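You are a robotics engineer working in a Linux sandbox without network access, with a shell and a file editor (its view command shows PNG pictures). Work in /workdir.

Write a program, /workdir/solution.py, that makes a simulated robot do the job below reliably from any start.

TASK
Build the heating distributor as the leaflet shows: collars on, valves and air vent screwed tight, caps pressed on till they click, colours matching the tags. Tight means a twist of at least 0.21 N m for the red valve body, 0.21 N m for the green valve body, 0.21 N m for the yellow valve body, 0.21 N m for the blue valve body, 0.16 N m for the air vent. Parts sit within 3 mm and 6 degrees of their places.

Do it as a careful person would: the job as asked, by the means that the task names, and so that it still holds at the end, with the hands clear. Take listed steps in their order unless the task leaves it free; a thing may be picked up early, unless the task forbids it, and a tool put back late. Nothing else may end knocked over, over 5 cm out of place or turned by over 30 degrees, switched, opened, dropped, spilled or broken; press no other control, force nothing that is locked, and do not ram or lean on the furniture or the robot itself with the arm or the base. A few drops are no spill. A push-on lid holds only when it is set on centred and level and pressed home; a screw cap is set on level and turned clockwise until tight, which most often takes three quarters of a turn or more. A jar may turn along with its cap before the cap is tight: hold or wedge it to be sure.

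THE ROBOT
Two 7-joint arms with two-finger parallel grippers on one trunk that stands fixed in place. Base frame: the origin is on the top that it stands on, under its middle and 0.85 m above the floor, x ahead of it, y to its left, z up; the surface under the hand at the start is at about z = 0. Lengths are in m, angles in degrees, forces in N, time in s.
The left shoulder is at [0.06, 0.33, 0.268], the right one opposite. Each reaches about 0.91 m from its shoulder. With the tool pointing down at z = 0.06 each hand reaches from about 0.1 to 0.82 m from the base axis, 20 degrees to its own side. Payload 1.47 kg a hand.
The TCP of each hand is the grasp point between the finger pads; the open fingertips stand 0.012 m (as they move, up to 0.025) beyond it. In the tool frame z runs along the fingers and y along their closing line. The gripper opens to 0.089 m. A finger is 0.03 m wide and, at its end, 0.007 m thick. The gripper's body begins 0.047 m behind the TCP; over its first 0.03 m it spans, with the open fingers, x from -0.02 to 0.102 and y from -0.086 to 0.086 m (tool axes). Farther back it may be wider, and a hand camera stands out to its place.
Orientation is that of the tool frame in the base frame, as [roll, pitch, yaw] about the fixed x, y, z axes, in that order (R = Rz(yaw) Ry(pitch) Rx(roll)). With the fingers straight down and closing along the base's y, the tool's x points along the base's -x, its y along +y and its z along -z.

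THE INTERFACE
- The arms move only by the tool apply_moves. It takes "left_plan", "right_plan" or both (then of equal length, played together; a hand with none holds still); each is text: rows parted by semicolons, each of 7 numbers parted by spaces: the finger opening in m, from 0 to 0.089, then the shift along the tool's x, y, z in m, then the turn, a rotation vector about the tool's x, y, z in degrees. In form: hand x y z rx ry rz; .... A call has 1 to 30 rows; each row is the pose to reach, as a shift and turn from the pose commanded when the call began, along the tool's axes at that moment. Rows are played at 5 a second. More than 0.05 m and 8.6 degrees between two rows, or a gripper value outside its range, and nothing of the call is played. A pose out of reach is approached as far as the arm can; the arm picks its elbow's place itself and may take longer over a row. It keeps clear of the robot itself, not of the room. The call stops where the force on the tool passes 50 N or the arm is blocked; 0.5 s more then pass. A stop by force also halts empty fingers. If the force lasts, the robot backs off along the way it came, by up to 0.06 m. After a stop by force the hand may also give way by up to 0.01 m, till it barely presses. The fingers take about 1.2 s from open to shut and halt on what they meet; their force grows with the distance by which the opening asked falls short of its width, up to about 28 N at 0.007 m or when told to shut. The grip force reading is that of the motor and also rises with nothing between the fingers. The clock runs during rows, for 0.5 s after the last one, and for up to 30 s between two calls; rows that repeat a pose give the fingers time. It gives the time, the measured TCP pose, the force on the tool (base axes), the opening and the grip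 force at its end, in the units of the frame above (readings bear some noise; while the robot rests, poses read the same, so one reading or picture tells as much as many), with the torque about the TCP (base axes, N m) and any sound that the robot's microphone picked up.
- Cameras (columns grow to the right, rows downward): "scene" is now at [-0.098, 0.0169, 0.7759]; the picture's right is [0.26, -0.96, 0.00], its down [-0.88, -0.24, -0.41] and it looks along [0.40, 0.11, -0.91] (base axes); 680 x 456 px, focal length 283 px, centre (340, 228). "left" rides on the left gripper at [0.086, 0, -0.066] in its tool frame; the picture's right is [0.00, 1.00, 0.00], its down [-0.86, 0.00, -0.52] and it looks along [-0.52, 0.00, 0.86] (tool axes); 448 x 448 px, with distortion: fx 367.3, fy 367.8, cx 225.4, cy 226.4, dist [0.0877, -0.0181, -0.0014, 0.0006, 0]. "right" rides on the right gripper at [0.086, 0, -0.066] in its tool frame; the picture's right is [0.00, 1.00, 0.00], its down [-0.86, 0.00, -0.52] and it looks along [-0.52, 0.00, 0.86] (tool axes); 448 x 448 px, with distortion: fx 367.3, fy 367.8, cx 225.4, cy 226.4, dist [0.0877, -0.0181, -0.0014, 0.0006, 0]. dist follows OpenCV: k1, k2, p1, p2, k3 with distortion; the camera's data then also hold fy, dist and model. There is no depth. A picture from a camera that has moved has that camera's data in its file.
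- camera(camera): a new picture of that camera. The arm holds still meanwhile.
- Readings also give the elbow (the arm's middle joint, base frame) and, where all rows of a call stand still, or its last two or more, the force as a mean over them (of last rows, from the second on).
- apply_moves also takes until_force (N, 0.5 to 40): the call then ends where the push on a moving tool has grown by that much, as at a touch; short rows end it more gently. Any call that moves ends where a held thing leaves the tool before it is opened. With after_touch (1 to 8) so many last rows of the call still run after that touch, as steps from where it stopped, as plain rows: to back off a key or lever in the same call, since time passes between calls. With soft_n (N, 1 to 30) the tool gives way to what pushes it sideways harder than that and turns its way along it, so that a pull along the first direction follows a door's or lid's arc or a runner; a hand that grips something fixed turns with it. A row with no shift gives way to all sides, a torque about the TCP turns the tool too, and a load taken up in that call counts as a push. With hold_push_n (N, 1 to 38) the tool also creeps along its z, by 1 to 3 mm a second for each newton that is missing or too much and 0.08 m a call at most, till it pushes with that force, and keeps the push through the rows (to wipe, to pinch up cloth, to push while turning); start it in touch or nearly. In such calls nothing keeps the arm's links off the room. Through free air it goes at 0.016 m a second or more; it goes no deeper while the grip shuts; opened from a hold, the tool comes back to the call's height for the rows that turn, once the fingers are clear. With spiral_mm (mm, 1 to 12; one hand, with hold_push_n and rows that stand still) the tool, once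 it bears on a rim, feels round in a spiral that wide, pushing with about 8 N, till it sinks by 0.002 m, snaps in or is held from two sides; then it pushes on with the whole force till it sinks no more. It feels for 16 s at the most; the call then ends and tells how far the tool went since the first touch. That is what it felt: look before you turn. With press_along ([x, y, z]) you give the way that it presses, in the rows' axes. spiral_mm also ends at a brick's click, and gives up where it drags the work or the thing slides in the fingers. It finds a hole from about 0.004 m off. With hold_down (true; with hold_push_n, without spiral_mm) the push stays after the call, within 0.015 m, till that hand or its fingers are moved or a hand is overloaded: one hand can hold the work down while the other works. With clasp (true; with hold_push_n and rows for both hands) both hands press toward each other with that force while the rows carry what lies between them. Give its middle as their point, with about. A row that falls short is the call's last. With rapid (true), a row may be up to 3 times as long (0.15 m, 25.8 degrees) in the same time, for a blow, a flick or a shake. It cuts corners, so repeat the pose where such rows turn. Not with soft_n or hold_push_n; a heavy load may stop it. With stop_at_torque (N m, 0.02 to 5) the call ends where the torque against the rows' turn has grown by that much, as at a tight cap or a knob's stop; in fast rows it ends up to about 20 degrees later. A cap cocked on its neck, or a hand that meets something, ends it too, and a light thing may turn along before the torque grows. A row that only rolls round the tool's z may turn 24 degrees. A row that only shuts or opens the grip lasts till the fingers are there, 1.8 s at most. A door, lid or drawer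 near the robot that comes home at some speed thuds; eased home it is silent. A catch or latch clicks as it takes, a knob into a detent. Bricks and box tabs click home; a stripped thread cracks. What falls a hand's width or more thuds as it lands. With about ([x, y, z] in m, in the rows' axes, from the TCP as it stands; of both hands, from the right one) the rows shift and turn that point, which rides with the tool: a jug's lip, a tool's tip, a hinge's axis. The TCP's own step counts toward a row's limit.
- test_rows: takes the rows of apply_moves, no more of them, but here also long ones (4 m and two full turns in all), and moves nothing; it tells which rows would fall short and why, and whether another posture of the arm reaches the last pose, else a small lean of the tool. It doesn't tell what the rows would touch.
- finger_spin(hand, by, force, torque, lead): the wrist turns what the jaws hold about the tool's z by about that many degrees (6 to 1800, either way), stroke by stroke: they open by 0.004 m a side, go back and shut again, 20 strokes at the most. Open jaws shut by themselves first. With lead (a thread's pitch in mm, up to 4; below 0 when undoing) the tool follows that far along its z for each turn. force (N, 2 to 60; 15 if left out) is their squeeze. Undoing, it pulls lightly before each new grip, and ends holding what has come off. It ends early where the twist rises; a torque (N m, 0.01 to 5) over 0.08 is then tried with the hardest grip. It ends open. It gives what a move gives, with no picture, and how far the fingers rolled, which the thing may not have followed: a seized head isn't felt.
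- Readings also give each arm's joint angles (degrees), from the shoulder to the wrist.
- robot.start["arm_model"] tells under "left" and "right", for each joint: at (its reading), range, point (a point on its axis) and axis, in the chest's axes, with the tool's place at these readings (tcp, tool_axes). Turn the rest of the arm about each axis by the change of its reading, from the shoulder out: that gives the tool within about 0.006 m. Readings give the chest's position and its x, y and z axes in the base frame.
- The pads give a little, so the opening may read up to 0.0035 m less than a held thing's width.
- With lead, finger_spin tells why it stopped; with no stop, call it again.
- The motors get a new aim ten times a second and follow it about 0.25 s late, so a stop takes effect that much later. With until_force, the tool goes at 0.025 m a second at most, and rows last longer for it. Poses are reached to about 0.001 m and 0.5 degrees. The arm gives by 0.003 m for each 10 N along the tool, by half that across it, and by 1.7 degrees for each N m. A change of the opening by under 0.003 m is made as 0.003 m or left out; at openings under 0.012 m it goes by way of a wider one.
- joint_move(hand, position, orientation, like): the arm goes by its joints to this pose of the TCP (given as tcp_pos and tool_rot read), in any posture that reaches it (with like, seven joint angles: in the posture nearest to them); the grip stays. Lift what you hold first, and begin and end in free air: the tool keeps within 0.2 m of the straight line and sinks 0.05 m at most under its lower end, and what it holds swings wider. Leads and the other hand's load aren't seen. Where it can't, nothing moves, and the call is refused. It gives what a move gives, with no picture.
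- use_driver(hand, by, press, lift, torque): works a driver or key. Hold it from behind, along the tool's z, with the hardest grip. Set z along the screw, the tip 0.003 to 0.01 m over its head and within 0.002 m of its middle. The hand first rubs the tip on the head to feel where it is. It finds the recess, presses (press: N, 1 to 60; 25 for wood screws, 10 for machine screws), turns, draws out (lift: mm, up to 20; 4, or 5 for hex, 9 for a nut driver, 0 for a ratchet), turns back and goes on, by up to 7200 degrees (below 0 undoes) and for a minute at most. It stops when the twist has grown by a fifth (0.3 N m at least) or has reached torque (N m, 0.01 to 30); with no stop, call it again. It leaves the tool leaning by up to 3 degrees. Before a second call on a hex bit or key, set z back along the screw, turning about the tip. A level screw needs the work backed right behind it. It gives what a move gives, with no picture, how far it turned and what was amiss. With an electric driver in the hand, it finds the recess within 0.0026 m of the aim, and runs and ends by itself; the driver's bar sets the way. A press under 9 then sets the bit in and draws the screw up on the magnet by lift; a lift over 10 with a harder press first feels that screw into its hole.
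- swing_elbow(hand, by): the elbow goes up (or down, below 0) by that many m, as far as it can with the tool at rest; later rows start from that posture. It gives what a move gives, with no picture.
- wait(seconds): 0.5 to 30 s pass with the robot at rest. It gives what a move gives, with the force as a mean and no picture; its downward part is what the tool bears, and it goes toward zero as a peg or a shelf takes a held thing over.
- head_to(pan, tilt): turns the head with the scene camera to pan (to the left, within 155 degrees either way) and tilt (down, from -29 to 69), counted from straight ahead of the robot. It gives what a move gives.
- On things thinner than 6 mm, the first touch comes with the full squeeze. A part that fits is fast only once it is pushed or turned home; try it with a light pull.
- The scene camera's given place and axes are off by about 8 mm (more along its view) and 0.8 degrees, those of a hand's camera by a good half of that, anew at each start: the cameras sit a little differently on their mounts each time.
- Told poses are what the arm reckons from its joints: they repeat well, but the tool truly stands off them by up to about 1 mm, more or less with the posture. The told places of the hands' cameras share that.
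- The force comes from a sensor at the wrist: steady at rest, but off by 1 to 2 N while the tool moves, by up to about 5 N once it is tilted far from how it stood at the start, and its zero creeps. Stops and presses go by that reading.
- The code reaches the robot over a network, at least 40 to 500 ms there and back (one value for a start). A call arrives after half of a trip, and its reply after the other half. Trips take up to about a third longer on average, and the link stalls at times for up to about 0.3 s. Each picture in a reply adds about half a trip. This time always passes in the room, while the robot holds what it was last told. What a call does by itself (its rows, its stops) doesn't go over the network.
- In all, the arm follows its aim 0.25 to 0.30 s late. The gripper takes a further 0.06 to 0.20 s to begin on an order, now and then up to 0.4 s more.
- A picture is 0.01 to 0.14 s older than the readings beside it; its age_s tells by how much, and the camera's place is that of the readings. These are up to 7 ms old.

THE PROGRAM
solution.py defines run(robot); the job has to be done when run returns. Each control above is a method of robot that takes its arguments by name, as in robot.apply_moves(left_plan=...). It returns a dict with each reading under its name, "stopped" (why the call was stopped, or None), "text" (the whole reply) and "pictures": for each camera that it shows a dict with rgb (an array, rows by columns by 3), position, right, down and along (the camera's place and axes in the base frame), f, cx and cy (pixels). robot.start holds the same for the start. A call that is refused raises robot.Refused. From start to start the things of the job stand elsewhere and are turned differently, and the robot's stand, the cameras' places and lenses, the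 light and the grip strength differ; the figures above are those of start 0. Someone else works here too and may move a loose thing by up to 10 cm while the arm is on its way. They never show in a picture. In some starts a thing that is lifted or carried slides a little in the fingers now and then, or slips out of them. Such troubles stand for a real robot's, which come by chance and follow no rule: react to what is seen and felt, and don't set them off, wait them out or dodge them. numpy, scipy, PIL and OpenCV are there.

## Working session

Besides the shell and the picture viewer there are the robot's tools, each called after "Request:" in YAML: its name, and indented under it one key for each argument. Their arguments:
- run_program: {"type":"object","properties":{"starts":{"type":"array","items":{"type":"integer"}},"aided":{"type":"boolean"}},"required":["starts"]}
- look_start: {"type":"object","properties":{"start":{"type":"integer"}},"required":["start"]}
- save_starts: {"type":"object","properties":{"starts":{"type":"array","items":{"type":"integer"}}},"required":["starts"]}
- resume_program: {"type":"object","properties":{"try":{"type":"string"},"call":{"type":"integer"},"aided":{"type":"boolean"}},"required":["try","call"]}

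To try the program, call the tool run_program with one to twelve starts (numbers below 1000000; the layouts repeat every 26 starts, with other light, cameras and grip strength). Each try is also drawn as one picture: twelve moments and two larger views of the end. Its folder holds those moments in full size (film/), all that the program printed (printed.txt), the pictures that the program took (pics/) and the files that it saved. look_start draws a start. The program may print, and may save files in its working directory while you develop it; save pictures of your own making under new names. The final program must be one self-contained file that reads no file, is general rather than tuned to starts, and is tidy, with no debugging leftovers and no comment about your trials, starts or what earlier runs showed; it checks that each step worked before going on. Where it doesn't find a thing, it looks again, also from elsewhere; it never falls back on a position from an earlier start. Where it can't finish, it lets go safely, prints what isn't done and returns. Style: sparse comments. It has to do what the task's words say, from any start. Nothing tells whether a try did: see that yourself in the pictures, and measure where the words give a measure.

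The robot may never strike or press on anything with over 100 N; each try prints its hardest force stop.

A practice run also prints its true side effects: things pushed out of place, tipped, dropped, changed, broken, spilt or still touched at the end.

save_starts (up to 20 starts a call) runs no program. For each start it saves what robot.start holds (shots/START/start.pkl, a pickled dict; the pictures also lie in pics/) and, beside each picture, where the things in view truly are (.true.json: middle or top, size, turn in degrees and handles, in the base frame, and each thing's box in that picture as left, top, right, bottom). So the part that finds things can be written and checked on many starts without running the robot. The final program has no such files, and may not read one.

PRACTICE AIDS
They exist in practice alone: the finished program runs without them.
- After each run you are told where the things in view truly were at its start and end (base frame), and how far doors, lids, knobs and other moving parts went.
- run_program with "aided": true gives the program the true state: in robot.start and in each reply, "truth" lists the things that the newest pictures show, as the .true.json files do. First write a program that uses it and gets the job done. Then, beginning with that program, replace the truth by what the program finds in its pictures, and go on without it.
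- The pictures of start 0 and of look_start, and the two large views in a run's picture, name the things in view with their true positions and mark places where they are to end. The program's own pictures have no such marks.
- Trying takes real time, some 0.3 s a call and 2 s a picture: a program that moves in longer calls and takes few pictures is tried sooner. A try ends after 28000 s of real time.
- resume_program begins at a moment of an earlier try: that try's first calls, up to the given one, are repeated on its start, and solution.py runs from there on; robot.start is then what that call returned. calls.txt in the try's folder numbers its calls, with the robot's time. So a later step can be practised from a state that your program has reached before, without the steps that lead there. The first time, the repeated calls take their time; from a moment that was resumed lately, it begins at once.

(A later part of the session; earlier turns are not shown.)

```bash
cd /workdir; cat src/a_geom.py src/d_shape.py
```

```text
"""Builds the heating distributor: collars, valve bodies, air vent, caps."""
from collections import namedtuple
from functools import cached_property
from itertools import permutations, product

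import cv2
import numpy as np
from scipy.spatial.transform import Rotation

# ---------------------------------------------------------------- geometry

X, Y, Z = np.eye(3)
DOWN = np.diag([-1.0, 1.0, -1.0])


def vec(*values):
    return np.array(values, float)


def unit(v):
    return v / (np.linalg.norm(v, axis=-1, keepdims=True) + 1e-12)


def turn(axis, degrees):
    return Rotation.from_rotvec(np.multiply(axis, degrees), degrees=True).as_matrix()


def rotvec(R):
    return Rotation.from_matrix(R).as_rotvec(degrees=True)


def bearing(v):
    return np.degrees(np.arctan2(v[1], v[0]))


def wrap(angle, period=360):
    return (angle + period / 2) % period - period / 2


def angle_between(a, b):
    return np.degrees(np.arccos(np.clip(unit(a) @ unit(b), -1, 1)))


def flat_distance(a, b):
    return np.hypot(a[0] - b[0], a[1] - b[1])


class Pose:
    def __init__(self, p=(0, 0, 0), R=np.eye(3)):
        self.p, self.R = np.array(p, float), np.array(R, float)

    def __matmul__(self, other):
        return Pose(self.p + self.R @ other.p, self.R @ other.R)

    def __call__(self, points):
        return np.asarray(points) @ self.R.T + self.p

    def __add__(self, shift):
        return Pose(self.p + shift, self.R)

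    @property
    def inverse(self):
        return Pose(-self.p @ self.R, self.R.T)

    @property
    def axis(self):
        return self.R[:, 2]


def tool_axes(heading, tilt=0.0, lean=0.0):
    """Fingers down, the camera looking towards heading; a positive tilt raises the camera."""
    return turn(Z, heading) @ turn(Y, tilt) @ turn(X, lean) @ DOWN


# A box or, if round, a cylinder about its z.
Solid = namedtuple("Solid", "pose half round")


def box(low, high, frame=Pose()):
    low, high = vec(*low), vec(*high)
    return Solid(frame @ Pose((low + high) / 2), (high - low) / 2, False)


def cylinder(radius, z0, z1, frame):
    return Solid(frame @ Pose((0, 0, (z0 + z1) / 2)), vec(radius, radius, (z1 - z0) / 2), True)


def clearance(balls, solids):
    """Least gap between the solids and each set of balls (sets, balls, x y z radius)."""
    gap = np.full(len(balls), 0.05)
    if not solids:
        return gap
    low, high = (balls[..., :3] - balls[..., 3:]).min(1), (balls[..., :3] + balls[..., 3:]).max(1)
    for solid in solids:
        reach = np.abs(solid.pose.R) @ solid.half + 0.03
        sets = np.flatnonzero(((low < solid.pose.p + reach) & (high > solid.pose.p - reach)).all(1))
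        if not len(sets):
            continue
        which, near = np.nonzero((np.abs(balls[sets, :, :3] - solid.pose.p) < reach + balls[sets, :, 3:]).all(2))
        which, near = sets[which], balls[sets[which], near]
        d = np.abs((near[:, :3] - solid.pose.p) @ solid.pose.R)
        if solid.round:
            d = np.c_[np.hypot(d[:, 0], d[:, 1]) - solid.half[0], d[:, 2] - solid.half[2]]
        else:
            d = d - solid.half
        distance = np.linalg.norm(np.maximum(d, 0), axis=1) + np.minimum(d.max(1), 0)
        np.minimum.at(gap, which, distance - near[:, 3])
    return gap


def ball_gap(a, b):
    d = np.linalg.norm(a[:, :, None, :3] - b[:, None, :, :3], axis=-1)
    return (d - a[:, :, None, 3] - b[:, None, :, 3]).min((1, 2))


def moved_balls(pose, balls):
    return np.c_[pose(balls[:, :3]), balls[:, 3]]


# ---------------------------------------------------------------- shapes

COLOURS = ("red", "green", "yellow", "blue")
STUD_X = (-0.095, -0.037, 0.021, 0.079)
VENT_X = 0.131
FEET_X = (-0.0655, 0.1065)
TUBE_Z, BOSS_Z, STUD_Z, VENT_STUD_Z = 0.042, 0.066, 0.088, 0.08


class Prism:
    """A convex piece between two rings of corners, with points along its edges."""

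    def __init__(self, paint, lower, upper, smooth=False):
        self.paint, self.corners = paint, np.vstack([lower, upper])
        after = lambda ring: np.roll(ring, -1, 0)
        sides = unit(np.cross(after(lower) - lower, upper - lower))
        top = unit(np.cross(lower[1] - lower[0], lower[2] - lower[1]))
        self.normals = np.vstack([sides, top, -top])
        self.levels = (self.normals * np.vstack([lower, upper[0], lower[0]])).sum(1)
        lid = np.tile(top, (len(lower), 1))
        a, b = np.vstack([lower, upper, lower]), np.vstack([after(lower), after(upper), upper])
        faces = np.stack([np.vstack([sides] * 3), np.vstack([-lid, lid, np.roll(sides, 1, 0)])], 1)
        length = np.linalg.norm(b - a, axis=1)
        counts = np.ceil(length / max(0.0025, length.max() / 60)).astype(int)
        edge = np.repeat(np.arange(len(a)), counts)
        share = np.concatenate([(np.arange(n) + 0.5) / n for n in counts])
        self.points = a[edge] + share[:, None] * (b - a)[edge]
        self.steps, self.faces = ((b - a) / counts[:, None])[edge], faces[edge]
        self.soft = smooth & (edge >= 2 * len(lower))

    def hides(self, points, eye):
        room = self.levels - 0.0003 - points @ self.normals.T
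        rate = (eye - points) @ self.normals.T
        t = room / np.where(np.abs(rate) < 1e-9, 1e-9, rate)
        return np.where(rate <= -1e-9, t, 0).max(1).clip(0) < np.where(rate > -1e-9, t, 1).min(1)


def rod(paint, width, z0, z1, frame=Pose(), sides=0, top=None):
    """Round, or with flat sides this far apart, one of them facing x."""
    count = sides or 24
    angles = (np.arange(count) + 0.5) * 2 * np.pi / count
    scale = 0.5 / np.cos(np.pi / count) ** (1 if sides else 0.67)
    rings = [frame(np.c_[w * scale * np.cos(angles), w * scale * np.sin(angles), np.full(count, z)])
             for w, z in ((width, z0), (top or width, z1))]
    return Prism(paint, *rings, smooth=not sides)


def slab(paint, low, high, frame=Pose()):
    ring = [(low[0], low[1]), (high[0], low[1]), (high[0], high[1]), (low[0], high[1])]
    return Prism(paint, *(frame([(*xy, z) for xy in ring]) for z in (low[2], high[2])))


class Shape:
    """The prisms whose edges show and, where they differ, those that hide what lies behind."""

    def __init__(self, prisms, solid=None):
        self.prisms, self.solid = prisms, solid or prisms
        self.points, self.steps, self.faces, self.soft = (
            np.concatenate([getattr(p, name) for p in prisms]) for name in ("points", "steps", "faces", "soft"))

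    def outline(self, eye):
        """Points on the edges that show from the eye, and the stretch of edge each stands for."""
        front = np.einsum("nij,nj->ni", self.faces, eye - self.points) > 0
        shown = np.flatnonzero(front.any(1) & ~(self.soft & front.all(1)))
        for prism in self.solid:
            shown = shown[~prism.hides(self.points[shown], eye)]
        return self.points[shown], self.steps[shown]


def ring(paint, width, bore, height):
    inner = rod(paint, bore, 0, height)
    inner.faces = inner.faces * (-1, -1, 1)
    pieces = []
    for angle in range(0, 360, 30):
        foot = np.array([turn(Z, angle + a)[:, 0] * w / 2 for a, w in ((-17, width), (17, width), (17, bore), (-17, bore))])
        pieces.append(Prism(paint, 1.02 * foot, 1.02 * foot + height * Z))
    return Shape([rod(paint, width, 0, height), inner], pieces)


def tag_pose(x):
    return Pose((x, -0.0235, 0.0408), turn(X, 62))


def bar_prisms(tags):
    along = Pose((0, 0, TUBE_Z), turn(Y, 90))
    prisms = [rod("brass", 0.0352, -0.122, 0.146, along), rod("brass", 0.039, -0.14, -0.122, along, 6),
              rod("brass", 0.0275, -0.155, -0.14, along), rod("brass", 0.037, 0.146, 0.155, along, 6)]
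    for x, tag in zip(STUD_X, tags):
        up, out = Pose((x, 0, 0)), Pose((x, 0, TUBE_Z), turn(X, -90))
        prisms += [rod("brass", 0.031, TUBE_Z, BOSS_Z, up), rod("brass", 0.0182, BOSS_Z, STUD_Z, up, top=0.0166),
                   rod("brass", 0.0196, 0.012, 0.03, out, 6), rod("brass", 0.0134, 0.03, 0.0483, out),
                   slab(tag, (-0.0188, -0.012, -0.001), (0.0188, 0.012, 0), tag_pose(x))]
    up = Pose((VENT_X, 0, 0))
    prisms += [rod("brass", 0.022, TUBE_Z, 0.0653, up), rod("brass", 0.0105, 0.0653, VENT_STUD_Z, up)]
    for x in FEET_X:
        prisms += [rod("steel", 0.0385, x - 0.007, x + 0.007, along),
                   slab("steel", (x - 0.0105, -0.0645, 0), (x + 0.0105, 0.0645, 0.003))]
    return prisms


class Kind:
    """A sort of part. Its frame lies in the middle of its foot, with z along its axis.

    The fingers take it from the height hold upwards, where it is girth wide."""

    def __init__(self, sort, colour, pieces, hold, girth, pitch=0, tight=0, shape=None):
        self.sort, self.colour, self.pieces = sort, colour, pieces
        self.hold, self.girth, self.pitch, self.tight = hold, girth, pitch, tight
        self.name = f"{colour} {sort}" if colour else sort
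        self.height, self.width = max(piece[3] for piece in pieces), max(piece[1] for piece in pieces)
        self.shape = shape or Shape(self.prisms(Pose()))
        self.tip = Shape(self.shape.prisms[-1:], self.shape.solid)

    def prisms(self, frame):
        return [rod(paint, width, z0, z1, frame, *more) for paint, width, z0, z1, *more in self.pieces]


COLLAR = Kind("collar", None, [("black", 0.0305, 0, 0.01)], 0.0015, 0.031, shape=ring("black", 0.0303, 0.0202, 0.0098))
VENT = Kind("air vent", None, [("steel", 0.024, 0, 0.017, 6), ("steel", 0.03, 0.017, 0.046), ("steel", 0.03, 0.046, 0.0495, 0, 0.022),
                               ("black", 0.0085, 0.0495, 0.056)], 0.026, 0.03, 0.002, 0.16)
VALVES = {c: Kind("valve", c, [("brass", 0.028, 0, 0.017, 6), (c, 0.027, 0.017, 0.035), ("brass", 0.0112, 0.035, 0.047)],
                  0.02, 0.027, 0.002, 0.21) for c in COLOURS}
CAPS = {c: Kind("cap", c, [(c, 0.0297, 0, 0.025, 0, 0.0277)], 0.0095, 0.0297) for c in COLOURS}
```

```bash
cd /workdir; cat src/e_see.py src/f_find.py
```

```text
# ---------------------------------------------------------------- pictures


def nudge(x):
    """A pose from a shift and a rotation vector in degrees."""
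    return Pose(x[:3], turn(x[3:6], 1))


def ramp(value, none, full):
    return np.clip((value - none) / (full - none), 0, 1)


class Mount:
    """How a hand's camera truly sits, against its told place."""

    def __init__(self):
        self.fix, self.measured = Pose(), False


class View:
    def __init__(self, picture, mount):
        self.mount, self.rgb = mount, picture["rgb"]
        axes = np.array([picture[name] for name in ("right", "down", "along")]).T
        self.told = Pose(picture["position"], Rotation.from_matrix(axes).as_matrix())
        self.focal, self.centre = vec(picture["f"], picture.get("fy", picture["f"])), vec(picture["cx"], picture["cy"])
        self.dist = np.array(picture.get("dist", np.zeros(5)), float)
        self.free = np.zeros(self.rgb.shape[:2], np.uint8)
        self.free[3:-3, 3:-3] = 1

    @property
    def pose(self):
        return self.told @ self.mount.fix

    @cached_property
    def edges(self):
        """Edge strength against that round about, as a vector at twice the angle of the edge's normal."""
        image = cv2.GaussianBlur(self.rgb.astype(np.float32), (0, 0), 0.7)
        image = image @ np.float32([[0.33, 1.2, 0.5], [0.34, -1.2, 0.5], [0.33, 0, -1]])
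        gx, gy = (cv2.Sobel(image, -1, *order, scale=0.125) for order in ((1, 0), (0, 1)))
        xx, xy, yy = (cv2.GaussianBlur((a * b).sum(2), (0, 0), 0.6) for a, b in ((gx, gx), (gx, gy), (gy, gy)))
        level = cv2.GaussianBlur(xx + yy, (0, 0), 4) + 2 * np.median(xx + yy) + 0.5
        return np.float32(np.dstack([xx - yy, 2 * xy]) / level[..., None])

    @cached_property
    def paints(self):
        """How much each pixel looks like each paint, from 0 to 1."""
        image = cv2.GaussianBlur(self.rgb, (0, 0), 0.9)
        size = int(self.scale(self.on_plane(self.centre, 0)) * 0.08 / 8) * 2 + 1
        ground = cv2.resize(cv2.medianBlur(image[::4, ::4].copy(), int(np.clip(size, 9, 61))), image.shape[1::-1])
        (hue, strength, light), (_, ground_strength, ground_light) = (
            cv2.split(cv2.cvtColor((np.float32(i) + 3) / 258, cv2.COLOR_RGB2HSV)) for i in (image, ground))
        shade = np.log(light / ground_light)

        def coloured(middle, width, weakest):
            return ramp(np.abs(wrap(hue - middle)), width + 8, width) * ramp(strength, weakest, weakest + 0.12)

        gold = coloured(46, 11, 0.22)
        glare = ramp(light, 0.88, 0.97) * ramp(np.abs(hue - 52), 30, 20) * ramp(strength, 0.04, 0.14)
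        differs = np.maximum(ramp(np.abs(shade), 0.08, 0.25), ramp(ground_strength - strength, 0.04, 0.11))
        return dict(red=coloured(-4, 11, 0.17), green=coloured(145, 22, 0.14), blue=coloured(222, 10, 0.3),
                    yellow=gold, brass=np.maximum(gold, glare),
                    black=ramp(shade, -0.15, -0.45) * ramp(strength, 0.42, 0.3), steel=differs * ramp(strength, 0.32, 0.22))

    def pixels(self, local):
        """Where points given in the camera's frame show."""
        xy = (local[..., :2] / np.maximum(local[..., 2:], 0.01)).clip(-1.2, 1.2)
        x, y, (k1, k2, p1, p2, k3) = xy[..., 0], xy[..., 1], self.dist
        r = x * x + y * y
        g = 1 + r * (k1 + r * (k2 + r * k3))
        bent = np.stack([x * g + 2 * p1 * x * y + p2 * (r + 2 * x * x), y * g + 2 * p2 * x * y + p1 * (r + 2 * y * y)], -1)
        return bent * self.focal + self.centre

    def project(self, points):
        return self.pixels(self.pose.inverse(points))

    def on_plane(self, uv, z):
        xy = cv2.undistortPoints(((uv - self.centre) / self.focal).reshape(1, 1, 2), np.eye(3), self.dist)
        pose = self.pose
        ray = pose.R @ np.r_[xy.ravel(), 1]
        return pose.p + ray * (z - pose.p[2]) / min(ray[2], -0.05)

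    def scale(self, point):
        """Pixels to the metre at the point."""
        return self.focal[0] / max(self.pose.inverse(point)[2], 0.03)

    def block(self, balls):
        """Marks what lies behind these balls as unseen."""
        local = self.pose.inverse(balls[:, :3])
        for uv, depth, radius in zip(self.pixels(local), local[:, 2], balls[:, 3]):
            if depth > 0.03 and np.abs(uv - self.centre).max() < 400:
                cv2.circle(self.free, tuple(map(int, uv)), int(1.15 * self.focal[0] * radius / depth + 5), 0, -1)

    def shows(self, uv):
        return sample(self.free, uv, cv2.INTER_NEAREST) > 0


def sample(image, uv, method=cv2.INTER_LINEAR):
    grid = np.float32(uv if uv.ndim == 3 else uv[:, None])
    values = cv2.remap(image, grid, None, method)
    return values if uv.ndim == 3 else values[:, 0]


def edge_profiles(view, shape, local, offsets):
    """The shape's visible edge points and, across each, how much the picture looks like such an edge."""
    points, steps = shape.outline(local.inverse.p)
    uv = view.pixels(local(points))
    tangent = view.pixels(local(points + steps)) - uv
    length = np.linalg.norm(tangent, axis=1)
    keep = view.shows(uv) & (length > 0.3) if len(uv) else []
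    if np.sum(keep) < 5:
        return None
    points, uv, normal = points[keep], uv[keep], unit(tangent[keep])[:, ::-1] * (1, -1)
    across = uv[:, None] + offsets[:, None] * normal[:, None]
    double = np.c_[normal[:, 0] ** 2 - normal[:, 1] ** 2, 2 * normal[:, 0] * normal[:, 1]]
    response = np.einsum("nkj,nj->nk", sample(view.edges, across), double).clip(0) * view.shows(across)
    return points, uv, normal, np.minimum(length[keep], 6) / 6, response


def fit(shape, views, place, spread, blurs, start=None):
    """Lays the shape's edges on those of the views; place(x) is its pose in each camera's frame."""
    spread = np.array(spread, float)
    x = np.zeros(len(spread)) if start is None else np.array(start, float)
    for blur in blurs:
        offsets = np.linspace(-1, 1, 29) * (3 * blur + 1)
        poses, probes = place(x), [place(x + 0.01 * d) for d in np.diag(spread)]
        slopes, weights, responses = [], [], []
        for i, view in enumerate(views):
            found = edge_profiles(view, shape, poses[i], offsets)
            if found:
                points, uv, normal, weight, response = found
                slopes.append(np.stack([((view.pixels(p[i](points)) - uv) * normal).sum(1) * 100 for p in probes], 1))
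                weights.append(weight)
                responses.append(response ** 2)
        if not slopes:
            break
        J, weight, response = map(np.concatenate, (slopes, weights, responses))
        step = np.zeros(len(x))
        for _ in range(6):
            window = np.exp(-0.5 * ((offsets - (J @ step)[:, None]) / blur) ** 2) + 1e-9
            mass = (window * response).sum(1) + 1e-9
            trust = weight * mass / (mass + 0.7 * window.sum(1)) / (blur ** 2 + 1) * 0.3
            aim = (window * response) @ offsets / mass
            step = np.linalg.solve(J.T @ (J * trust[:, None]) + np.eye(len(x)), J.T @ (trust * aim) - x / spread)
        x = x + step * spread
    return x


def agreement(shape, view, pose):
    """The share of the shape's visible edges that the picture bears out."""
    found = edge_profiles(view, shape, view.pose.inverse @ pose, vec(-0.6, 0, 0.6))
    return np.average(np.minimum(found[4].max(1) / 1.5, 1), weights=found[3]) if found else 0.0


def stencil(prisms, pose, project):
    """The corner of the patch that the prisms cover, and where each paint shows in it."""
    corners = [pose(prism.corners) for prism in prisms]
    drawn = np.split(project(np.vstack(corners)), np.cumsum([len(c) for c in corners])[:-1])
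    corner = np.floor(np.vstack(drawn).min(0)).astype(int)
    patch = np.zeros(np.ceil(np.vstack(drawn).max(0) - corner + 1).astype(int)[::-1], np.uint8)
    paints = sorted({prism.paint for prism in prisms})
    for i in np.argsort([c[:, 2].max() for c in corners]):
        hull = cv2.convexHull(np.int32((drawn[i] - corner) * 16))
        cv2.fillConvexPoly(patch, hull, paints.index(prisms[i].paint) + 1, shift=4)
    return corner, {paint: np.float32(patch == i + 1) for i, paint in enumerate(paints)}


def window(image, corner, size):
    """A piece of the image, filled up with zeros beyond its borders."""
    return cv2.warpAffine(image, np.float32([[1, 0, -corner[0]], [0, 1, -corner[1]]]), tuple(map(int, size)), flags=cv2.INTER_NEAREST)


def peaks(image, apart, least, most):
    image, found = image.copy(), []
    while len(found) < most:
        _, height, _, where = cv2.minMaxLoc(image)
        if height < least:
            break
        found.append(vec(*where))
        cv2.circle(image, where, int(apart), float(least) - 1, -1)
    return found
# ---------------------------------------------------------------- finding things

WORK_X, WORK_Y = (0.03, 0.44), (-0.85, 1.0)
TRAY_HALF, TRAY_FLOOR, TRAY_RIM = vec(0.145, 0.09), 0.004, 0.012


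def tray_rims():
    (x, y), rims = TRAY_HALF, []
    for side in (-1, 1):
        rims += [(vec(-x + 0.008, side * (y - 0.002) - 0.002, 0), vec(x - 0.008, side * (y - 0.002) + 0.002, TRAY_RIM)),
                 (vec(side * (x - 0.002) - 0.002, -y + 0.008, 0), vec(side * (x - 0.002) + 0.002, y - 0.008, TRAY_RIM))]
    return rims


TRAY = Shape([slab("tray", *rim) for rim in tray_rims()])


def on_table(x, y, yaw):
    return Pose((x, y, 0), turn(Z, yaw))


def fit_flat(shape, views, pose, blurs, spread=(0.008, 0.008, 3)):
    """The pose, shifted and turned on the table to fit the views."""
    x = fit(shape, views, lambda x: [v.pose.inverse @ pose @ on_table(*x) for v in views], spread, blurs)
    return pose @ on_table(*x)


class Plan:
    """The work area as a map, laid together from several views."""

    STEP = 0.003

    def __init__(self, z):
        xs, ys = (np.arange(low - 0.17, high + 0.17, self.STEP) for low, high in (WORK_X, WORK_Y))
        self.grid = np.dstack([*np.meshgrid(xs, ys), np.full((len(ys), len(xs)), z)])

    def lay(self, views, layer):
        total, count = 0, 1e-3
        for view in views:
            uv = view.project(self.grid)
            seen = np.float32(view.shows(uv))[..., None]
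            total, count = total + layer(view, uv) * seen, count + seen
        return np.float32(total / count)

    def matches(self, layers, template, yaws, most):
        """The best places of a template, which is drawn for each yaw about its own middle."""
        found = []
        for yaw in yaws:
            drawn = template(yaw)
            score = cv2.matchTemplate(layers, drawn, cv2.TM_CCORR)
            for u, v in peaks(score, 0.04 / self.STEP, 0, most):
                middle = self.grid[int(v) + len(drawn) // 2, int(u) + len(drawn) // 2]
                found.append((score[int(v), int(u)], on_table(*middle[:2], yaw)))
        return [pose for _, pose in sorted(found, key=lambda entry: -entry[0])]


def distinct(poses, most, apart, degrees):
    kept = []
    for pose in poses:
        if all(flat_distance(pose.p, k.p) > apart or np.linalg.norm(rotvec(pose.R.T @ k.R)) > degrees for k in kept):
            kept.append(pose)
            if len(kept) == most:
                break
    return kept


def viewing(views, point, margin=230):
    return [v for v in views if np.abs(v.project(point) - v.centre).max() < margin]


def find_bar(shape, views):
    """The bar's likeliest pose in these views, and how well it fits."""
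    plan, size = Plan(TUBE_Z), 113

    def layer(view, uv):
        paints = view.paints
        tags = np.max([paints[colour] for colour in ("red", "green", "blue")], 0)
        return sample(cv2.GaussianBlur(np.dstack([paints["brass"] - 0.35, tags - 0.15]), (0, 0), 1.5), uv)

    def template(yaw):
        corner, masks = stencil(shape.solid, on_table(0, 0, yaw), lambda p: p[:, :2] / plan.STEP + size // 2)
        tags = sum(mask for paint, mask in masks.items() if paint in COLOURS)
        brass, tags, whole = (window(mask, -corner, (size, size)) for mask in (masks["brass"], tags, sum(masks.values())))
        around = cv2.dilate(whole, np.ones((11, 11))) - whole
        return np.dstack([brass - around * brass.sum() / around.sum(), 2 * tags])

    best = (None, 0)
    for pose in distinct(plan.matches(plan.lay(views, layer), template, range(0, 360, 5), 2), 5, 0.03, 25):
        near = viewing(views, pose.p, 300)
        if near:
            pose = fit_flat(shape, near, pose, (9, 6, 4, 3, 2, 1.5), (0.015, 0.015, 5))
            quality = max(agreement(shape, v, fit_flat(shape, [v], pose, (3, 2, 1.2))) for v in near)
            best = max(best, (pose, quality), key=lambda entry: entry[1])
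    return best


def find_trays(views):
    plan, size = Plan(0.008), 121

    def layer(view, uv):
        picture = View(dict(rgb=sample(cv2.GaussianBlur(view.rgb, (0, 0), 1), uv), position=np.zeros(3),
                            right=X, down=Y, along=Z, f=1, cx=0, cy=0), None)
        return picture.edges / (1 + np.linalg.norm(picture.edges, axis=2, keepdims=True))

    def template(yaw):
        drawn, R = np.zeros((size, size, 2), np.float32), turn(Z, yaw)[:2, :2]
        corners = (vec((1, 1), (-1, 1), (-1, -1), (1, -1)) * (TRAY_HALF - 0.002)) @ R.T / plan.STEP + size // 2
        for a, b in zip(corners, np.roll(corners, 1, 0)):
            double = np.radians(2 * bearing(b - a) + 180)
            cv2.line(drawn, np.int32(a * 16), np.int32(b * 16), (np.cos(double), np.sin(double)), 2, shift=4)
        return cv2.GaussianBlur(drawn, (0, 0), 0.8)

    trays = []
    for pose in distinct(plan.matches(plan.lay(views, layer), template, range(0, 180, 3), 3), 5, 0.12, 360):
        near = viewing(views, pose.p, 300)
        if near:
            pose = fit_flat(TRAY, near, pose, (4, 3, 2, 1.5, 1.2))
            trays.append((np.mean([agreement(TRAY, v, pose) for v in viewing(near, pose.p) or near]), pose))
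    return sorted(trays, key=lambda entry: -entry[0])


def resting(kind):
    """The ways a part can rest with its middle over the origin, each with the yaws that look different."""
    middle = Pose((0, 0, -kind.height / 2))
    ways = [(Pose(), [0])]
    if kind is not COLLAR:
        ways.append((Pose((0, 0, kind.width / 2), turn(Y, 90)) @ middle, range(0, 360, 15)))
    return ways


class Part:
    def __init__(self, kind, pose, merit=0.0):
        self.kind, self.pose, self.merit, self.failures = kind, pose, merit, 0

    @property
    def middle(self):
        return self.pose((0, 0, self.kind.height / 2))

    @property
    def upright(self):
        return self.pose.axis[2] > 0.9

    def balls(self, radius):
        end = min(0.013, self.kind.height / 2)
        return moved_balls(self.pose, np.array([(0, 0, z, radius) for z in np.linspace(end, self.kind.height - end, 3)]))

    def solids(self):
        return [cylinder(width / (1.8 if more[:1] == [6] else 2), z0, z1, self.pose) for _, width, z0, z1, *more in self.kind.pieces]

    def overlaps(self, other):
        return ball_gap(self.balls(0.011)[None], other.balls(0.011)[None])[0] < 0


def share(layer, corner, mask):
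    return (window(layer, corner, mask.shape[::-1]) * mask).sum() / (mask.sum() + 1)


def judge(view, kind, pose, evidence):
    """How well the picture bears out a part at this pose; above zero it is believed."""
    corner, masks = stencil(kind.shape.solid, pose, view.project)
    whole = sum(masks.values())
    if share(evidence["open"], corner, whole) < 0.85:
        return -1
    paints = {paint: share(evidence[paint], corner, mask) for paint, mask in masks.items()}
    merit = agreement(kind.shape, view, pose) + 0.6 * agreement(kind.tip, view, pose) + 0.4 * np.mean(list(paints.values()))
    if kind.colour:
        merit += 0.6 * min(paints[kind.colour], 0)
    if kind.sort == "cap":
        plain = cv2.erode(whole, np.ones((3, 3)), borderValue=0)
        points, steps = kind.shape.outline(pose.inverse(view.pose.p))
        for a, b in zip(*(view.project(pose(points + k * steps)) - corner for k in (-0.5, 0.5))):
            cv2.line(plain, np.int32(a + 0.5), np.int32(b + 0.5), 0, 4)
        merit -= share(np.minimum(np.linalg.norm(view.edges, axis=2), 2) ** 2, corner, plain)
    return merit - {"collar": 1.1, "air vent": 0.95, "valve": 0.9, "cap": 1.35}[kind.sort]


def find_part(view, kind, spot, floor, evidence):
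    """The best pose for a part of this kind near a spot in the picture."""
    centre = view.on_plane(spot, 0.02)
    centre[2] = floor(centre)
    reach, guesses = int(0.022 * view.scale(centre)), []
    for way, yaws in resting(kind):
        for yaw in yaws:
            pose = Pose(centre, turn(Z, yaw)) @ way
            corner, masks = stencil(kind.shape.solid, pose, view.project)
            score = sum(cv2.matchTemplate(window(evidence[paint], corner - reach, np.add(mask.shape[::-1], 2 * reach)), mask, cv2.TM_CCORR)
                        for paint, mask in masks.items())
            _, height, _, shift = cv2.minMaxLoc(score)
            middle = Part(kind, pose).middle
            moved = view.on_plane(view.project(middle) + shift - reach, middle[2])
            moved[2] += floor(moved) - centre[2]
            guesses.append((height, pose + (moved - middle)))
    least = -0.1 * (0.03 * view.scale(centre)) ** 2
    standing = [pose for height, pose in guesses if pose.axis[2] > 0.5 and height > 2 * least]
    lying = [pose for height, pose in sorted(guesses, key=lambda guess: -guess[0]) if abs(pose.axis[2]) < 0.5 and height > least]
    end_for_end = Pose((0, 0, kind.height), turn(Y, 180))
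    lying = distinct(lying[:1] + [pose @ end_for_end for pose in lying[:1]] + lying, 3, 1, 40)
    parts = []
    for guess in standing + lying:
        middle, lying = Part(kind, guess).middle, abs(guess.axis[2]) < 0.5
        faceted = kind is VENT or kind.sort == "valve"
        for roll in (0, 30) if faceted and (kind is VENT or not lying) else (0,):
            def place(x):
                return Pose(middle + (x[0], x[1], 0), turn(Z, x[2])) @ (guess + -middle) @ Pose(R=turn(Z, roll + x[3]))

            blur = view.scale(middle) * 0.002
            x = fit(kind.shape, [view], lambda x: [view.pose.inverse @ place(x)], (0.004, 0.004, 12 if lying else 0.1, 15 if faceted else 0.1),
                    (max(blur, 2), max(0.7 * blur, 1.5), 1.3, 1))
            parts.append(Part(kind, place(x), judge(view, kind, place(x), evidence)))
    return parts


def find_parts(view, kinds, floor, taken):
    """The loose parts of these kinds that show, leaving out what the prisms in taken cover."""
    visible = view.free.copy()
    for prism in taken:
        cv2.fillConvexPoly(visible, cv2.convexHull(np.int32(view.project(prism))), 0)
    visible = np.float32(cv2.erode(visible, np.ones((5, 5))))
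    evidence = {paint: (2 * likeness - 1) * visible for paint, likeness in view.paints.items()} | {"open": visible}
    size = max(int(0.022 * view.scale(view.on_plane(view.centre, 0.02))), 3)
    found = []
    for kind in kinds:
        paint = kind.colour or kind.pieces[0][0]
        span = int(1.35 * size) if kind is COLLAR else size
        near, wide = (cv2.blur(view.paints[paint] * visible, (n, n)) for n in (span, 4 * size))
        for spot in peaks(near - wide, 1.3 * size, 0.15, 10 if kind.colour in (None, "yellow") else 4):
            if WORK_X[0] < view.on_plane(spot, 0.02)[0] < WORK_X[1]:
                found += find_part(view, kind, spot, floor, evidence)
    parts = []
    for part in sorted(found, key=lambda part: -part.merit):
        if part.merit > -0.12 and not any(part.overlaps(other) for other in parts):
            parts.append(part)
    return parts
```

```bash
cd /workdir; cat src/g_bench.py; cat dev/prelude.py; cat dev/lib.py
```

```text
# ---------------------------------------------------------------- what is known of the bench

# Keep-out zones of the workplace: the things along the back, the wall, the camera's pole and the shelves overhead.
ROOM = [box((0.42, -2, 0), (1, 2, 0.1)), box((0.47, -2, 0), (1, 2, 0.27)), box((0.6, -2, 0), (1, 2, 1)),
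        cylinder(0.06, 0, 0.85, Pose((-0.02, 0, 0))), box((0, 0.3, 0.69), (1, 2, 1)), box((0.38, -2, 0.87), (1, 2, 1))]
LEAFLET_Z, CLEAR_Z, HOVER_Z, CARRY_Z = 0.275, 0.138, 0.175, 0.195
EMPTY, SET_ON, DONE = range(3)


class Seat:
    """A place on the bar, with the heights of the part's foot: entering, set on and home."""

    def __init__(self, kind, x, entry, start, home):
        self.kind, self.x, self.entry, self.start, self.home = kind, x, entry, start, home
        self.state, self.z, self.misses = EMPTY, start, 0

    @property
    def pose(self):
        return Pose((self.x, 0, self.z))


def leaflet_steps(tags):
    return [[Seat(COLLAR, x, STUD_Z, BOSS_Z, BOSS_Z) for x in STUD_X],
            [Seat(VALVES[tag], x, STUD_Z, 0.082, 0.076) for x, tag in zip(STUD_X, tags)],
            [Seat(VENT, VENT_X, VENT_STUD_Z, 0.072, 0.0653)],
            [Seat(CAPS[tag], x, 0.123, 0.113, 0.1105) for x, tag in zip(STUD_X, tags)]]


def read_tags(bar, views):
    """The tags' colours from the inlet on, and the lead of that reading over the next best."""
    patch = np.array([(x, y, 0) for x in np.linspace(-0.016, 0.016, 9) for y in np.linspace(-0.009, 0.009, 7)])
    votes, weights = np.zeros((4, 4)), np.full(4, 0.1)
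    for view, (i, x) in product(views, enumerate(STUD_X)):
        tag = bar @ tag_pose(x)
        facing, uv = unit(view.pose.p - tag.p) @ tag.axis, view.project(tag(patch))
        if facing > 0.3 and view.shows(uv).all():
            votes[i] += [facing * sample(view.paints[colour], uv).mean() for colour in COLOURS]
            weights[i] += facing
    ranked = sorted((sum(votes[i, c] / weights[i] for i, c in enumerate(order)), order) for order in permutations(range(4)))
    return [COLOURS[c] for c in ranked[-1][1]], ranked[-1][0] - ranked[-2][0]


class Bench:
    def __init__(self):
        self.bar, self.tags = None, COLOURS
        self.trays, self.parts, self.seats = [], [], []

    @property
    def shape(self):
        """The bar with what is on it; the flats of what is screwed on may face anywhere."""
        prisms = bar_prisms(self.tags)
        for seat in self.seats:
            if seat.state != EMPTY:
                prisms += seat.kind.prisms(seat.pose)
        return Shape(prisms)

    @property
    def leaflet(self):
        """The leaflet leans back beyond the tray on the right."""
        edge = min(tray(TRAY.points)[:, 1].min() for tray in self.trays) - 0.008
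        return box((0, edge - 0.47, 0), (0.2, edge, 0.36), Pose((0.15, 0, 0), turn(Y, 36)))

    @property
    def aloft(self):
        """What the arms keep clear of on their way."""
        if not self.trays:
            return ROOM + [box((0.14, -2, 0), (1, 2, LEAFLET_Z))]
        return ROOM + [self.leaflet, box((0, -2, 0), (1, 2, CLEAR_Z))]

    def solids(self, *without):
        solids = ROOM + [self.leaflet] + [box(*rim, tray) for tray in self.trays for rim in tray_rims()]
        solids += [box((-0.156, -0.031, 0), (0.156, 0.049, 0.053), self.bar), box((-0.156, -0.018, 0), (0.156, 0.018, BOSS_Z), self.bar)]
        solids += [box((x - 0.011, -0.065, 0), (x + 0.011, 0.065, 0.003), self.bar) for x in FEET_X]
        solids += [cylinder(0.009, BOSS_Z, STUD_Z, self.bar @ Pose((x, 0, 0))) for x in (*STUD_X, VENT_X) if x not in without]
        mounted = [Part(s.kind, self.bar @ s.pose) for s in self.seats if s.state != EMPTY and s.x not in without]
        return solids + [solid for part in self.parts + mounted if part not in without for solid in part.solids()]

    def floor(self, point):
        return TRAY_FLOOR if any((np.abs(tray.inverse(point)[:2]) < TRAY_HALF).all() for tray in self.trays) else 0.0

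    def wanted(self, kind):
        return sum(seat.kind is kind and seat.state == EMPTY for seat in self.seats)

    def follow_bar(self, view):
        """Brings the bar's place up to date; tells whether it was found about where it stood."""
        shape, fits = self.shape, []
        for shift in (0, -0.058, 0.058):
            pose = fit_flat(shape, [view], self.bar @ Pose((shift, 0, 0)), (9, 6, 4, 2.5, 1.5, 1))
            fits.append((agreement(shape, view, pose) - 0.04 * bool(shift), pose))
        quality, pose = max(fits, key=lambda entry: entry[0])
        print("   bar", np.round([f[0] for f in fits], 2), "moved", (1000 * self.bar.inverse(pose.p)[:2]).round(1), file=LOG)  #dbg
        if quality > 0.45:
            self.bar = pose
        return quality > 0.45

    def inspect(self, view, seat):
        """How well the view bears out the part on its seat, and how far above its home it stands."""
        kind, fits = seat.kind, []
        shape = kind.shape if kind is not COLLAR else Shape(kind.shape.prisms, kind.shape.solid + [rod("brass", 0.018, 0, 0.022)])
        for roll in (0, 30) if kind.pitch else (0,):
            def place(x):
                return self.bar @ Pose((seat.x + x[0], x[1], seat.z + x[2]), turn(Z, roll + x[3]))

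            x = fit(shape, [view], lambda x: [view.pose.inverse @ place(x)], (0.0005, 0.0005, 0.003, 15 if kind.pitch else 0.1), (6, 4, 2.5, 1.5, 1))
            fits.append((agreement(shape, view, place(x)), seat.z + x[2] - seat.home))
        quality, height = max(fits)
        paint, width, z0, z1 = max(kind.pieces, key=lambda piece: piece[3] - piece[2])[:4]
        facing = bearing(self.bar.inverse(view.pose.p) - seat.pose.p)
        wall = [(seat.pose @ Pose(R=turn(Z, facing + a)))((width / 2, 0, z0 + k * (z1 - z0))) for a in range(-50, 51, 20) for k in (0.3, 0.5, 0.7)]
        painted = sample(view.paints[paint], view.project(self.bar(wall))).mean()
        print("   inspect", kind.name, "edge", round(quality, 2), "paint", round(painted, 2), "dz", round(height * 1e3, 1), file=LOG)  #dbg
        return quality, painted, height

    def follow_trays(self, view):
        for i, tray in enumerate(self.trays):
            if view.shows(view.project(tray(TRAY.points))).mean() > 0.3:
                pose = fit_flat(TRAY, [view], tray, (4, 2.5, 1.5), (0.003, 0.003, 1))
                if agreement(TRAY, view, pose) > 0.55:
                    self.trays[i] = pose

    def note(self, view, kinds=None):
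        """Brings the loose parts up to date, and returns those that this view shows."""
        kinds = kinds or list(dict.fromkeys(seat.kind for seat in self.seats if seat.state == EMPTY))
        covered = [self.bar(prism.corners) for prism in self.shape.solid]
        seen = [part for part in find_parts(view, kinds, self.floor, covered)
                if clearance(part.balls(0)[None], [self.leaflet])[0] > 0]
        for part in seen:
            part.merit += 0.5 * (0.4 - np.linalg.norm(part.middle - view.pose.p)) - 0.15 * (not view.mount.measured)
        for part in self.parts:
            around = part.middle + 0.03 * vec(X, -X, Y, -Y)
            if view.shows(view.project(around)).all() and not any(part.overlaps(s) and s.kind is part.kind for s in seen):
                part.merit -= 0.3
        for part in seen:
            rivals = [old for old in self.parts if old.overlaps(part)]
            part.failures = max([old.failures for old in rivals if old.kind is part.kind], default=0)
            if all(old.merit < part.merit + 0.2 for old in rivals):
                self.parts = [old for old in self.parts if old not in rivals] + [part]
        kept = []
        for part in sorted(self.parts, key=lambda part: -part.merit):
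            if part.merit > (-0.2 if sum(k.kind is part.kind for k in kept) < self.wanted(part.kind) else 0.2):
                kept.append(part)
        self.parts = kept
        return seen

    def forget(self, part):
        self.parts = [old for old in self.parts if not old.overlaps(part)]

    def free_spots(self):
        ends = [tray(TRAY.points)[:, 1] for tray in self.trays]
        grid = vec(*((x, y, 0.01, 0.034) for x in np.arange(0.17, 0.37, 0.025) for y in np.arange(np.min(ends), np.max(ends), 0.025)))
        gap = clearance(grid[:, None], self.solids())
        return [(vec(x, y, self.floor(vec(x, y, 0))), g) for (x, y, _, _), g in zip(grid, gap) if g > 0]


# ---------------------------------------------------------------- grasps

Grasp = namedtuple("Grasp", "pose width toll flips opening room", defaults=(None, None))


def pinch(point, lowest, width, heading, tilt):
    """The tool's pose with its pads on the point and their lowest corner at this height."""
    R = tool_axes(heading, tilt)
    depth = (point[2] - lowest - 0.015 * abs(R[2, 0])) / -R[2, 2]
    return Pose(point + R[:, 2] * (depth - fingertip(width)), R)


def grasps(part):
    """The ways to take a part, each with a toll for what makes it second best."""
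    kind, axis, middle = part.kind, part.pose.axis, part.middle
    if abs(axis[2]) > 0.7:
        foot = middle - kind.height / 2 * Z
        point, lowest = foot + (kind.hold + min(0.008, kind.height / 2)) * Z, foot[2] + kind.hold
        leans = [(0, 0, 0), (12, 0, 30), (-12, 0, 30)] + [(0, shift, 2500 * abs(shift)) for shift in (-0.008, -0.004, 0.004, 0.008)]
        leans += [] if kind is COLLAR else [(24, 0, 40), (-24, 0, 40)]
        for heading, (tilt, shift, toll) in product(range(0, 360, 10), leans):
            flips = axis[2] < 0 and tilt == -24
            toll = toll + 100 * bool(toll and kind.pitch) if axis[2] > 0 else 100 * (not flips)
            yield Grasp(pinch(point, lowest, kind.girth, heading, tilt) @ Pose(shift * X), kind.girth, toll, flips)
        return
    floor = middle[2] - kind.width / 2
    for lowest, shift in product((0.002, 0.0095), (0, -0.006, 0.006, 0.012)):
        point, toll = part.pose((0, 0, 0.47 * kind.height + shift)), 1500 * abs(shift) + 3000 * (lowest - 0.002)
        width = 0.0323 if kind.sort == "valve" else kind.girth
        if lowest < 0.005:
            for tilt in (-28, -23):
                yield Grasp(pinch(point, floor + lowest, width, bearing(-axis), tilt), width, toll + (28 + tilt), True)
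        for way, tilt in product((axis, -axis), (0, 15, -15) if lowest < 0.005 else (0,)):
            yield Grasp(pinch(point, floor + lowest, width, bearing(way), tilt), width, toll + 110 + abs(tilt), False)
    for lowest, side in product((0.002, 0.0095), (-90, 90)):
        yield Grasp(pinch(middle, floor + lowest, kind.height, bearing(axis) + side, 0), kind.height, 170 + 3000 * lowest, False)


def clear_grasps(options, solids, least):
    """The grasps that leave the hand this much room, each with the best opening to come in with."""
    found = []
    for width in {grasp.width for grasp in options}:
        alike = [grasp for grasp in options if grasp.width == width]
        ends = [grasp.pose for grasp in alike]
        entries = [pose + -back * pose.axis for pose in ends for back in (0, 0.012, 0.03, 0.07)]
        plays = vec(0.002, 0.0035, 0.005, 0.007)
        room = vec(*(hand_room(entries, width + 2 * play, solids).reshape(len(alike), -1).min(1) for play in plays))
        room = np.minimum(room, hand_room(ends, width, solids))
        for grasp, gaps in zip(alike, room.T):
            best = np.argmax(np.minimum(gaps, plays) + 0.01 * plays)
            margin = min(gaps[best], plays[best])
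            if margin > least:
                toll = grasp.toll + 4000 * (0.007 - margin) + 20000 * max(0.003 - margin, 0)
                found.append(grasp._replace(toll=toll, opening=width + 2 * plays[best], room=margin))
    return sorted(found, key=lambda grasp: grasp.toll)

# ---- development logging
import pickle, time, sys, traceback
np.set_printoptions(legacy='1.25', suppress=True)
LOG = open('log.txt', 'w', buffering=1); RAW = open('raw.txt', 'w', buffering=1); CALLS = [0]; META = open('meta.pkl', 'wb'); JOB = [None]
STOP_AT_TROUBLE = lambda t: False
_call = Link.call
def _logged(self, name, **a):
    CALLS[0] += 1
    side = a.get('hand') or a.get('camera') or ('left' if 'left_plan' in a else 'right')
    show = {k: (np.round(v, 3).tolist() if isinstance(v, list) else (f"{v.count(';') + 1} rows, last {v.split(';')[-1]}" if k.endswith('plan') else v)) for k, v in a.items() if k != 'like'}
    try:
        r = _call(self, name, **a)
    except Trouble as e:
        print(CALLS[0], name, show, 'REFUSED', e, file=RAW); raise
    g = self.reading
    extra = [l[:160] for l in r['text'].splitlines() if not l.startswith(('left_', 'right_', 'chest', 'head', 'clock', 'stops so far')) and 'joints allow' not in l] if name != 'camera' else ''
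    print(CALLS[0], name, show, '->', 't', g['clock'], *(g[f'{side}_{k}'] for k in ('tcp_pos', 'tool_rot', 'contact_force', 'ft_torque', 'opening', 'joint angles')), extra, file=RAW)
    heard = [l for l in r['text'].splitlines() if l.startswith('heard')]
    if heard: print('   HEARD', heard, 'call', CALLS[0], file=LOG)
    if name == 'camera' and JOB[0]:
        job = JOB[0]; arm = [x for x in job.arms if x.side == side][0]; pic = {k: v for k, v in r['pictures'][side].items() if k != 'rgb'}
        P = lambda p: None if p is None else (p.p, p.R)
        pickle.dump(dict(call=CALLS[0], cam=side, pic=pic, tool=P(arm.pose), opening=arm.width, fix=P(arm.mount.fix), measured=arm.mount.measured, truth=r.get('truth'),
                         bar=P(job.bench.bar), trays=[P(t) for t in job.bench.trays], held=arm.held and (arm.held.kind.name, P(arm.held.pose)), who=sys._getframe(2).f_code.co_name,
                         seats=[(s.kind.name, s.x, s.z, s.state) for s in job.bench.seats], parts=[(p.kind.name, P(p.pose), p.merit) for p in job.bench.parts],
                         q={x.side: x.read('joint angles') for x in job.arms}), META); META.flush()
    return r
Link.call = _logged
_init = Job.__init__
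def _init2(self, robot):
    _init(self, robot); JOB[0] = self
Job.__init__ = _init2
import pickle,glob,sys,time,os
PARTS=[f for f in sorted(glob.glob('/workdir/src/*.py'))]
for _f in PARTS: exec(compile(open(_f).read(),_f,'exec'))
def load(run,fixed=False):
    P=pickle.load(open(f'/workdir/runs/{run}/pics.pkl','rb')); M={c:Mount() for c in ('left','right','scene')}; V=[]
    for p in P:
        v=View(p,M[p['cam']]); v.tag,v.cam,v.truth=p['tag'],p['cam'],p.get('truth') or []
        if p['cam']!='scene':
            tool=Pose(*p['tool']) if 'tool' in p else v.told@Pose(CAMERA_AT,np.array([[0,1,0],[-0.8557,0,-0.5174],CAMERA_ALONG]).T).inverse
            v.tool=tool; v.block(moved_balls(tool,finger_balls(p.get('opening',0.089))))
        V.append(v)
    if fixed:
        for c,(p,R,m) in pickle.load(open('/workdir/dev/gt.pkl','rb'))[run]['fix'].items(): M[c].fix,M[c].measured=Pose(p,R),m
    return V,M
def truths(V):
    T={}
    for v in V:
        for t in v.truth: T[(t['name'],tuple(t['centre']))]=t
    return list(T.values())
def true_bar(V):
    t=[t for t in truths(V) if 'distributor' in t['name']][0]; return Pose(vec(*t['centre'])*vec(1,1,0),turn(Z,t['yaw']))
def overlay(view,items,sc=2,base=None):
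    im=cv2.resize(view.rgb if base is None else base,None,fx=sc,fy=sc,interpolation=cv2.INTER_CUBIC).copy()
    for shape,pose in items:
        loc=view.pose.inverse@pose; pts,st=shape.outline(loc.inverse.p)
        if not len(pts): continue
        uv=view.pixels(loc(pts)); ok=view.shows(uv)
        for u in uv[ok]: cv2.circle(im,tuple(np.round(((u+0.5)*sc-0.5)*16).astype(int).tolist()),12,(255,0,255),-1,cv2.LINE_AA,4)
    return im
def sheet(ims,cols,out='/tmp/m.png',sc=1):
    H=max(i.shape[0] for i in ims);W=max(i.shape[1] for i in ims); rows=(len(ims)+cols-1)//cols
    M=np.zeros((rows*H,cols*W,3),np.uint8)
    for k,i in enumerate(ims): M[k//cols*H:k//cols*H+i.shape[0],k%cols*W:k%cols*W+i.shape[1]]=i if i.ndim==3 else i[...,None]
    if sc!=1: M=cv2.resize(M,None,fx=sc,fy=sc,interpolation=cv2.INTER_AREA)
    cv2.imwrite(out,M[...,::-1])
RUNS=['010_start0','010_start13']+[f'011_start{s}' for s in (2,3,5,7,9,11,16,20)]
def kind_of(name):
    if 'collar' in name: return COLLAR
    if 'air vent' in name: return VENT
    if 'valve body' in name: return VALVES[name.split()[0]]
    if 'valve cap' in name: return CAPS[name.split()[0]]
def calib(V,M,sel=lambda v:v.tag=='bar'):
    bar=true_bar(V); S=Shape(bar_prisms(COLOURS))
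    for cam in ('left','right'):
        vs=[v for v in V if sel(v) and v.cam==cam]
        if len(vs)<3: continue
        place=lambda x:[(v.told@nudge(x[3:])).inverse@Pose(bar.p+(x[0],x[1],0),turn(Z,x[2])@bar.R) for v in vs]
        x=fit(S,vs,place,[.005,.005,2,.004,.004,.008,.4,.4,.4],(8,6,4,3,2,1.5,1,1)); M[cam].fix=nudge(x[3:]); M[cam].measured=True
def crop(view,p,items,r=0.045,size=300):
    uv=view.project(p); k=view.focal[0]/view.pose.inverse(p)[2]; sc=size/(2*r*k)
    A=np.array([[sc,0,size/2-sc*uv[0]],[0,sc,size/2-sc*uv[1]]]); im=cv2.warpAffine(view.rgb,A,(size,size),flags=cv2.INTER_CUBIC)
    for shape,pose in items:
        loc=view.pose.inverse@pose; pts,st=shape.outline(loc.inverse.p)
        if len(pts):
            for u in view.pixels(loc(pts)): cv2.circle(im,tuple(np.round((A@np.r_[u,1])*16).astype(int).tolist()),12,(255,0,255),-1,cv2.LINE_AA,4)
    return im
LOG=open('/dev/null','w'); CALLS=[0]
KINDS=[COLLAR,VENT,*VALVES.values(),*CAPS.values()]; K={k.name:k for k in KINDS}
def metas(run):
    out=[]
    with open(f'/workdir/runs/{run}/meta.pkl','rb') as f:
        while True:
            try: out.append(dict(pickle.load(f),n=len(out)))
            except Exception: return out
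def view_of(run,m,ms=None):
    files=sorted(glob.glob(f'/workdir/runs/{run}/pics/*_*.png'),key=lambda f:int(os.path.basename(f).split('_')[0]))
    f=[x for x in files if not os.path.basename(x).startswith('000_')][m['n']]
    mount=Mount(); mount.fix=Pose(*m['fix']); mount.measured=m['measured']
    v=View(dict(m['pic'],rgb=cv2.imread(f)[...,::-1].copy()),mount); v.tool=Pose(*m['tool']); v.block(moved_balls(v.tool,finger_balls(m['opening']))); return v
```

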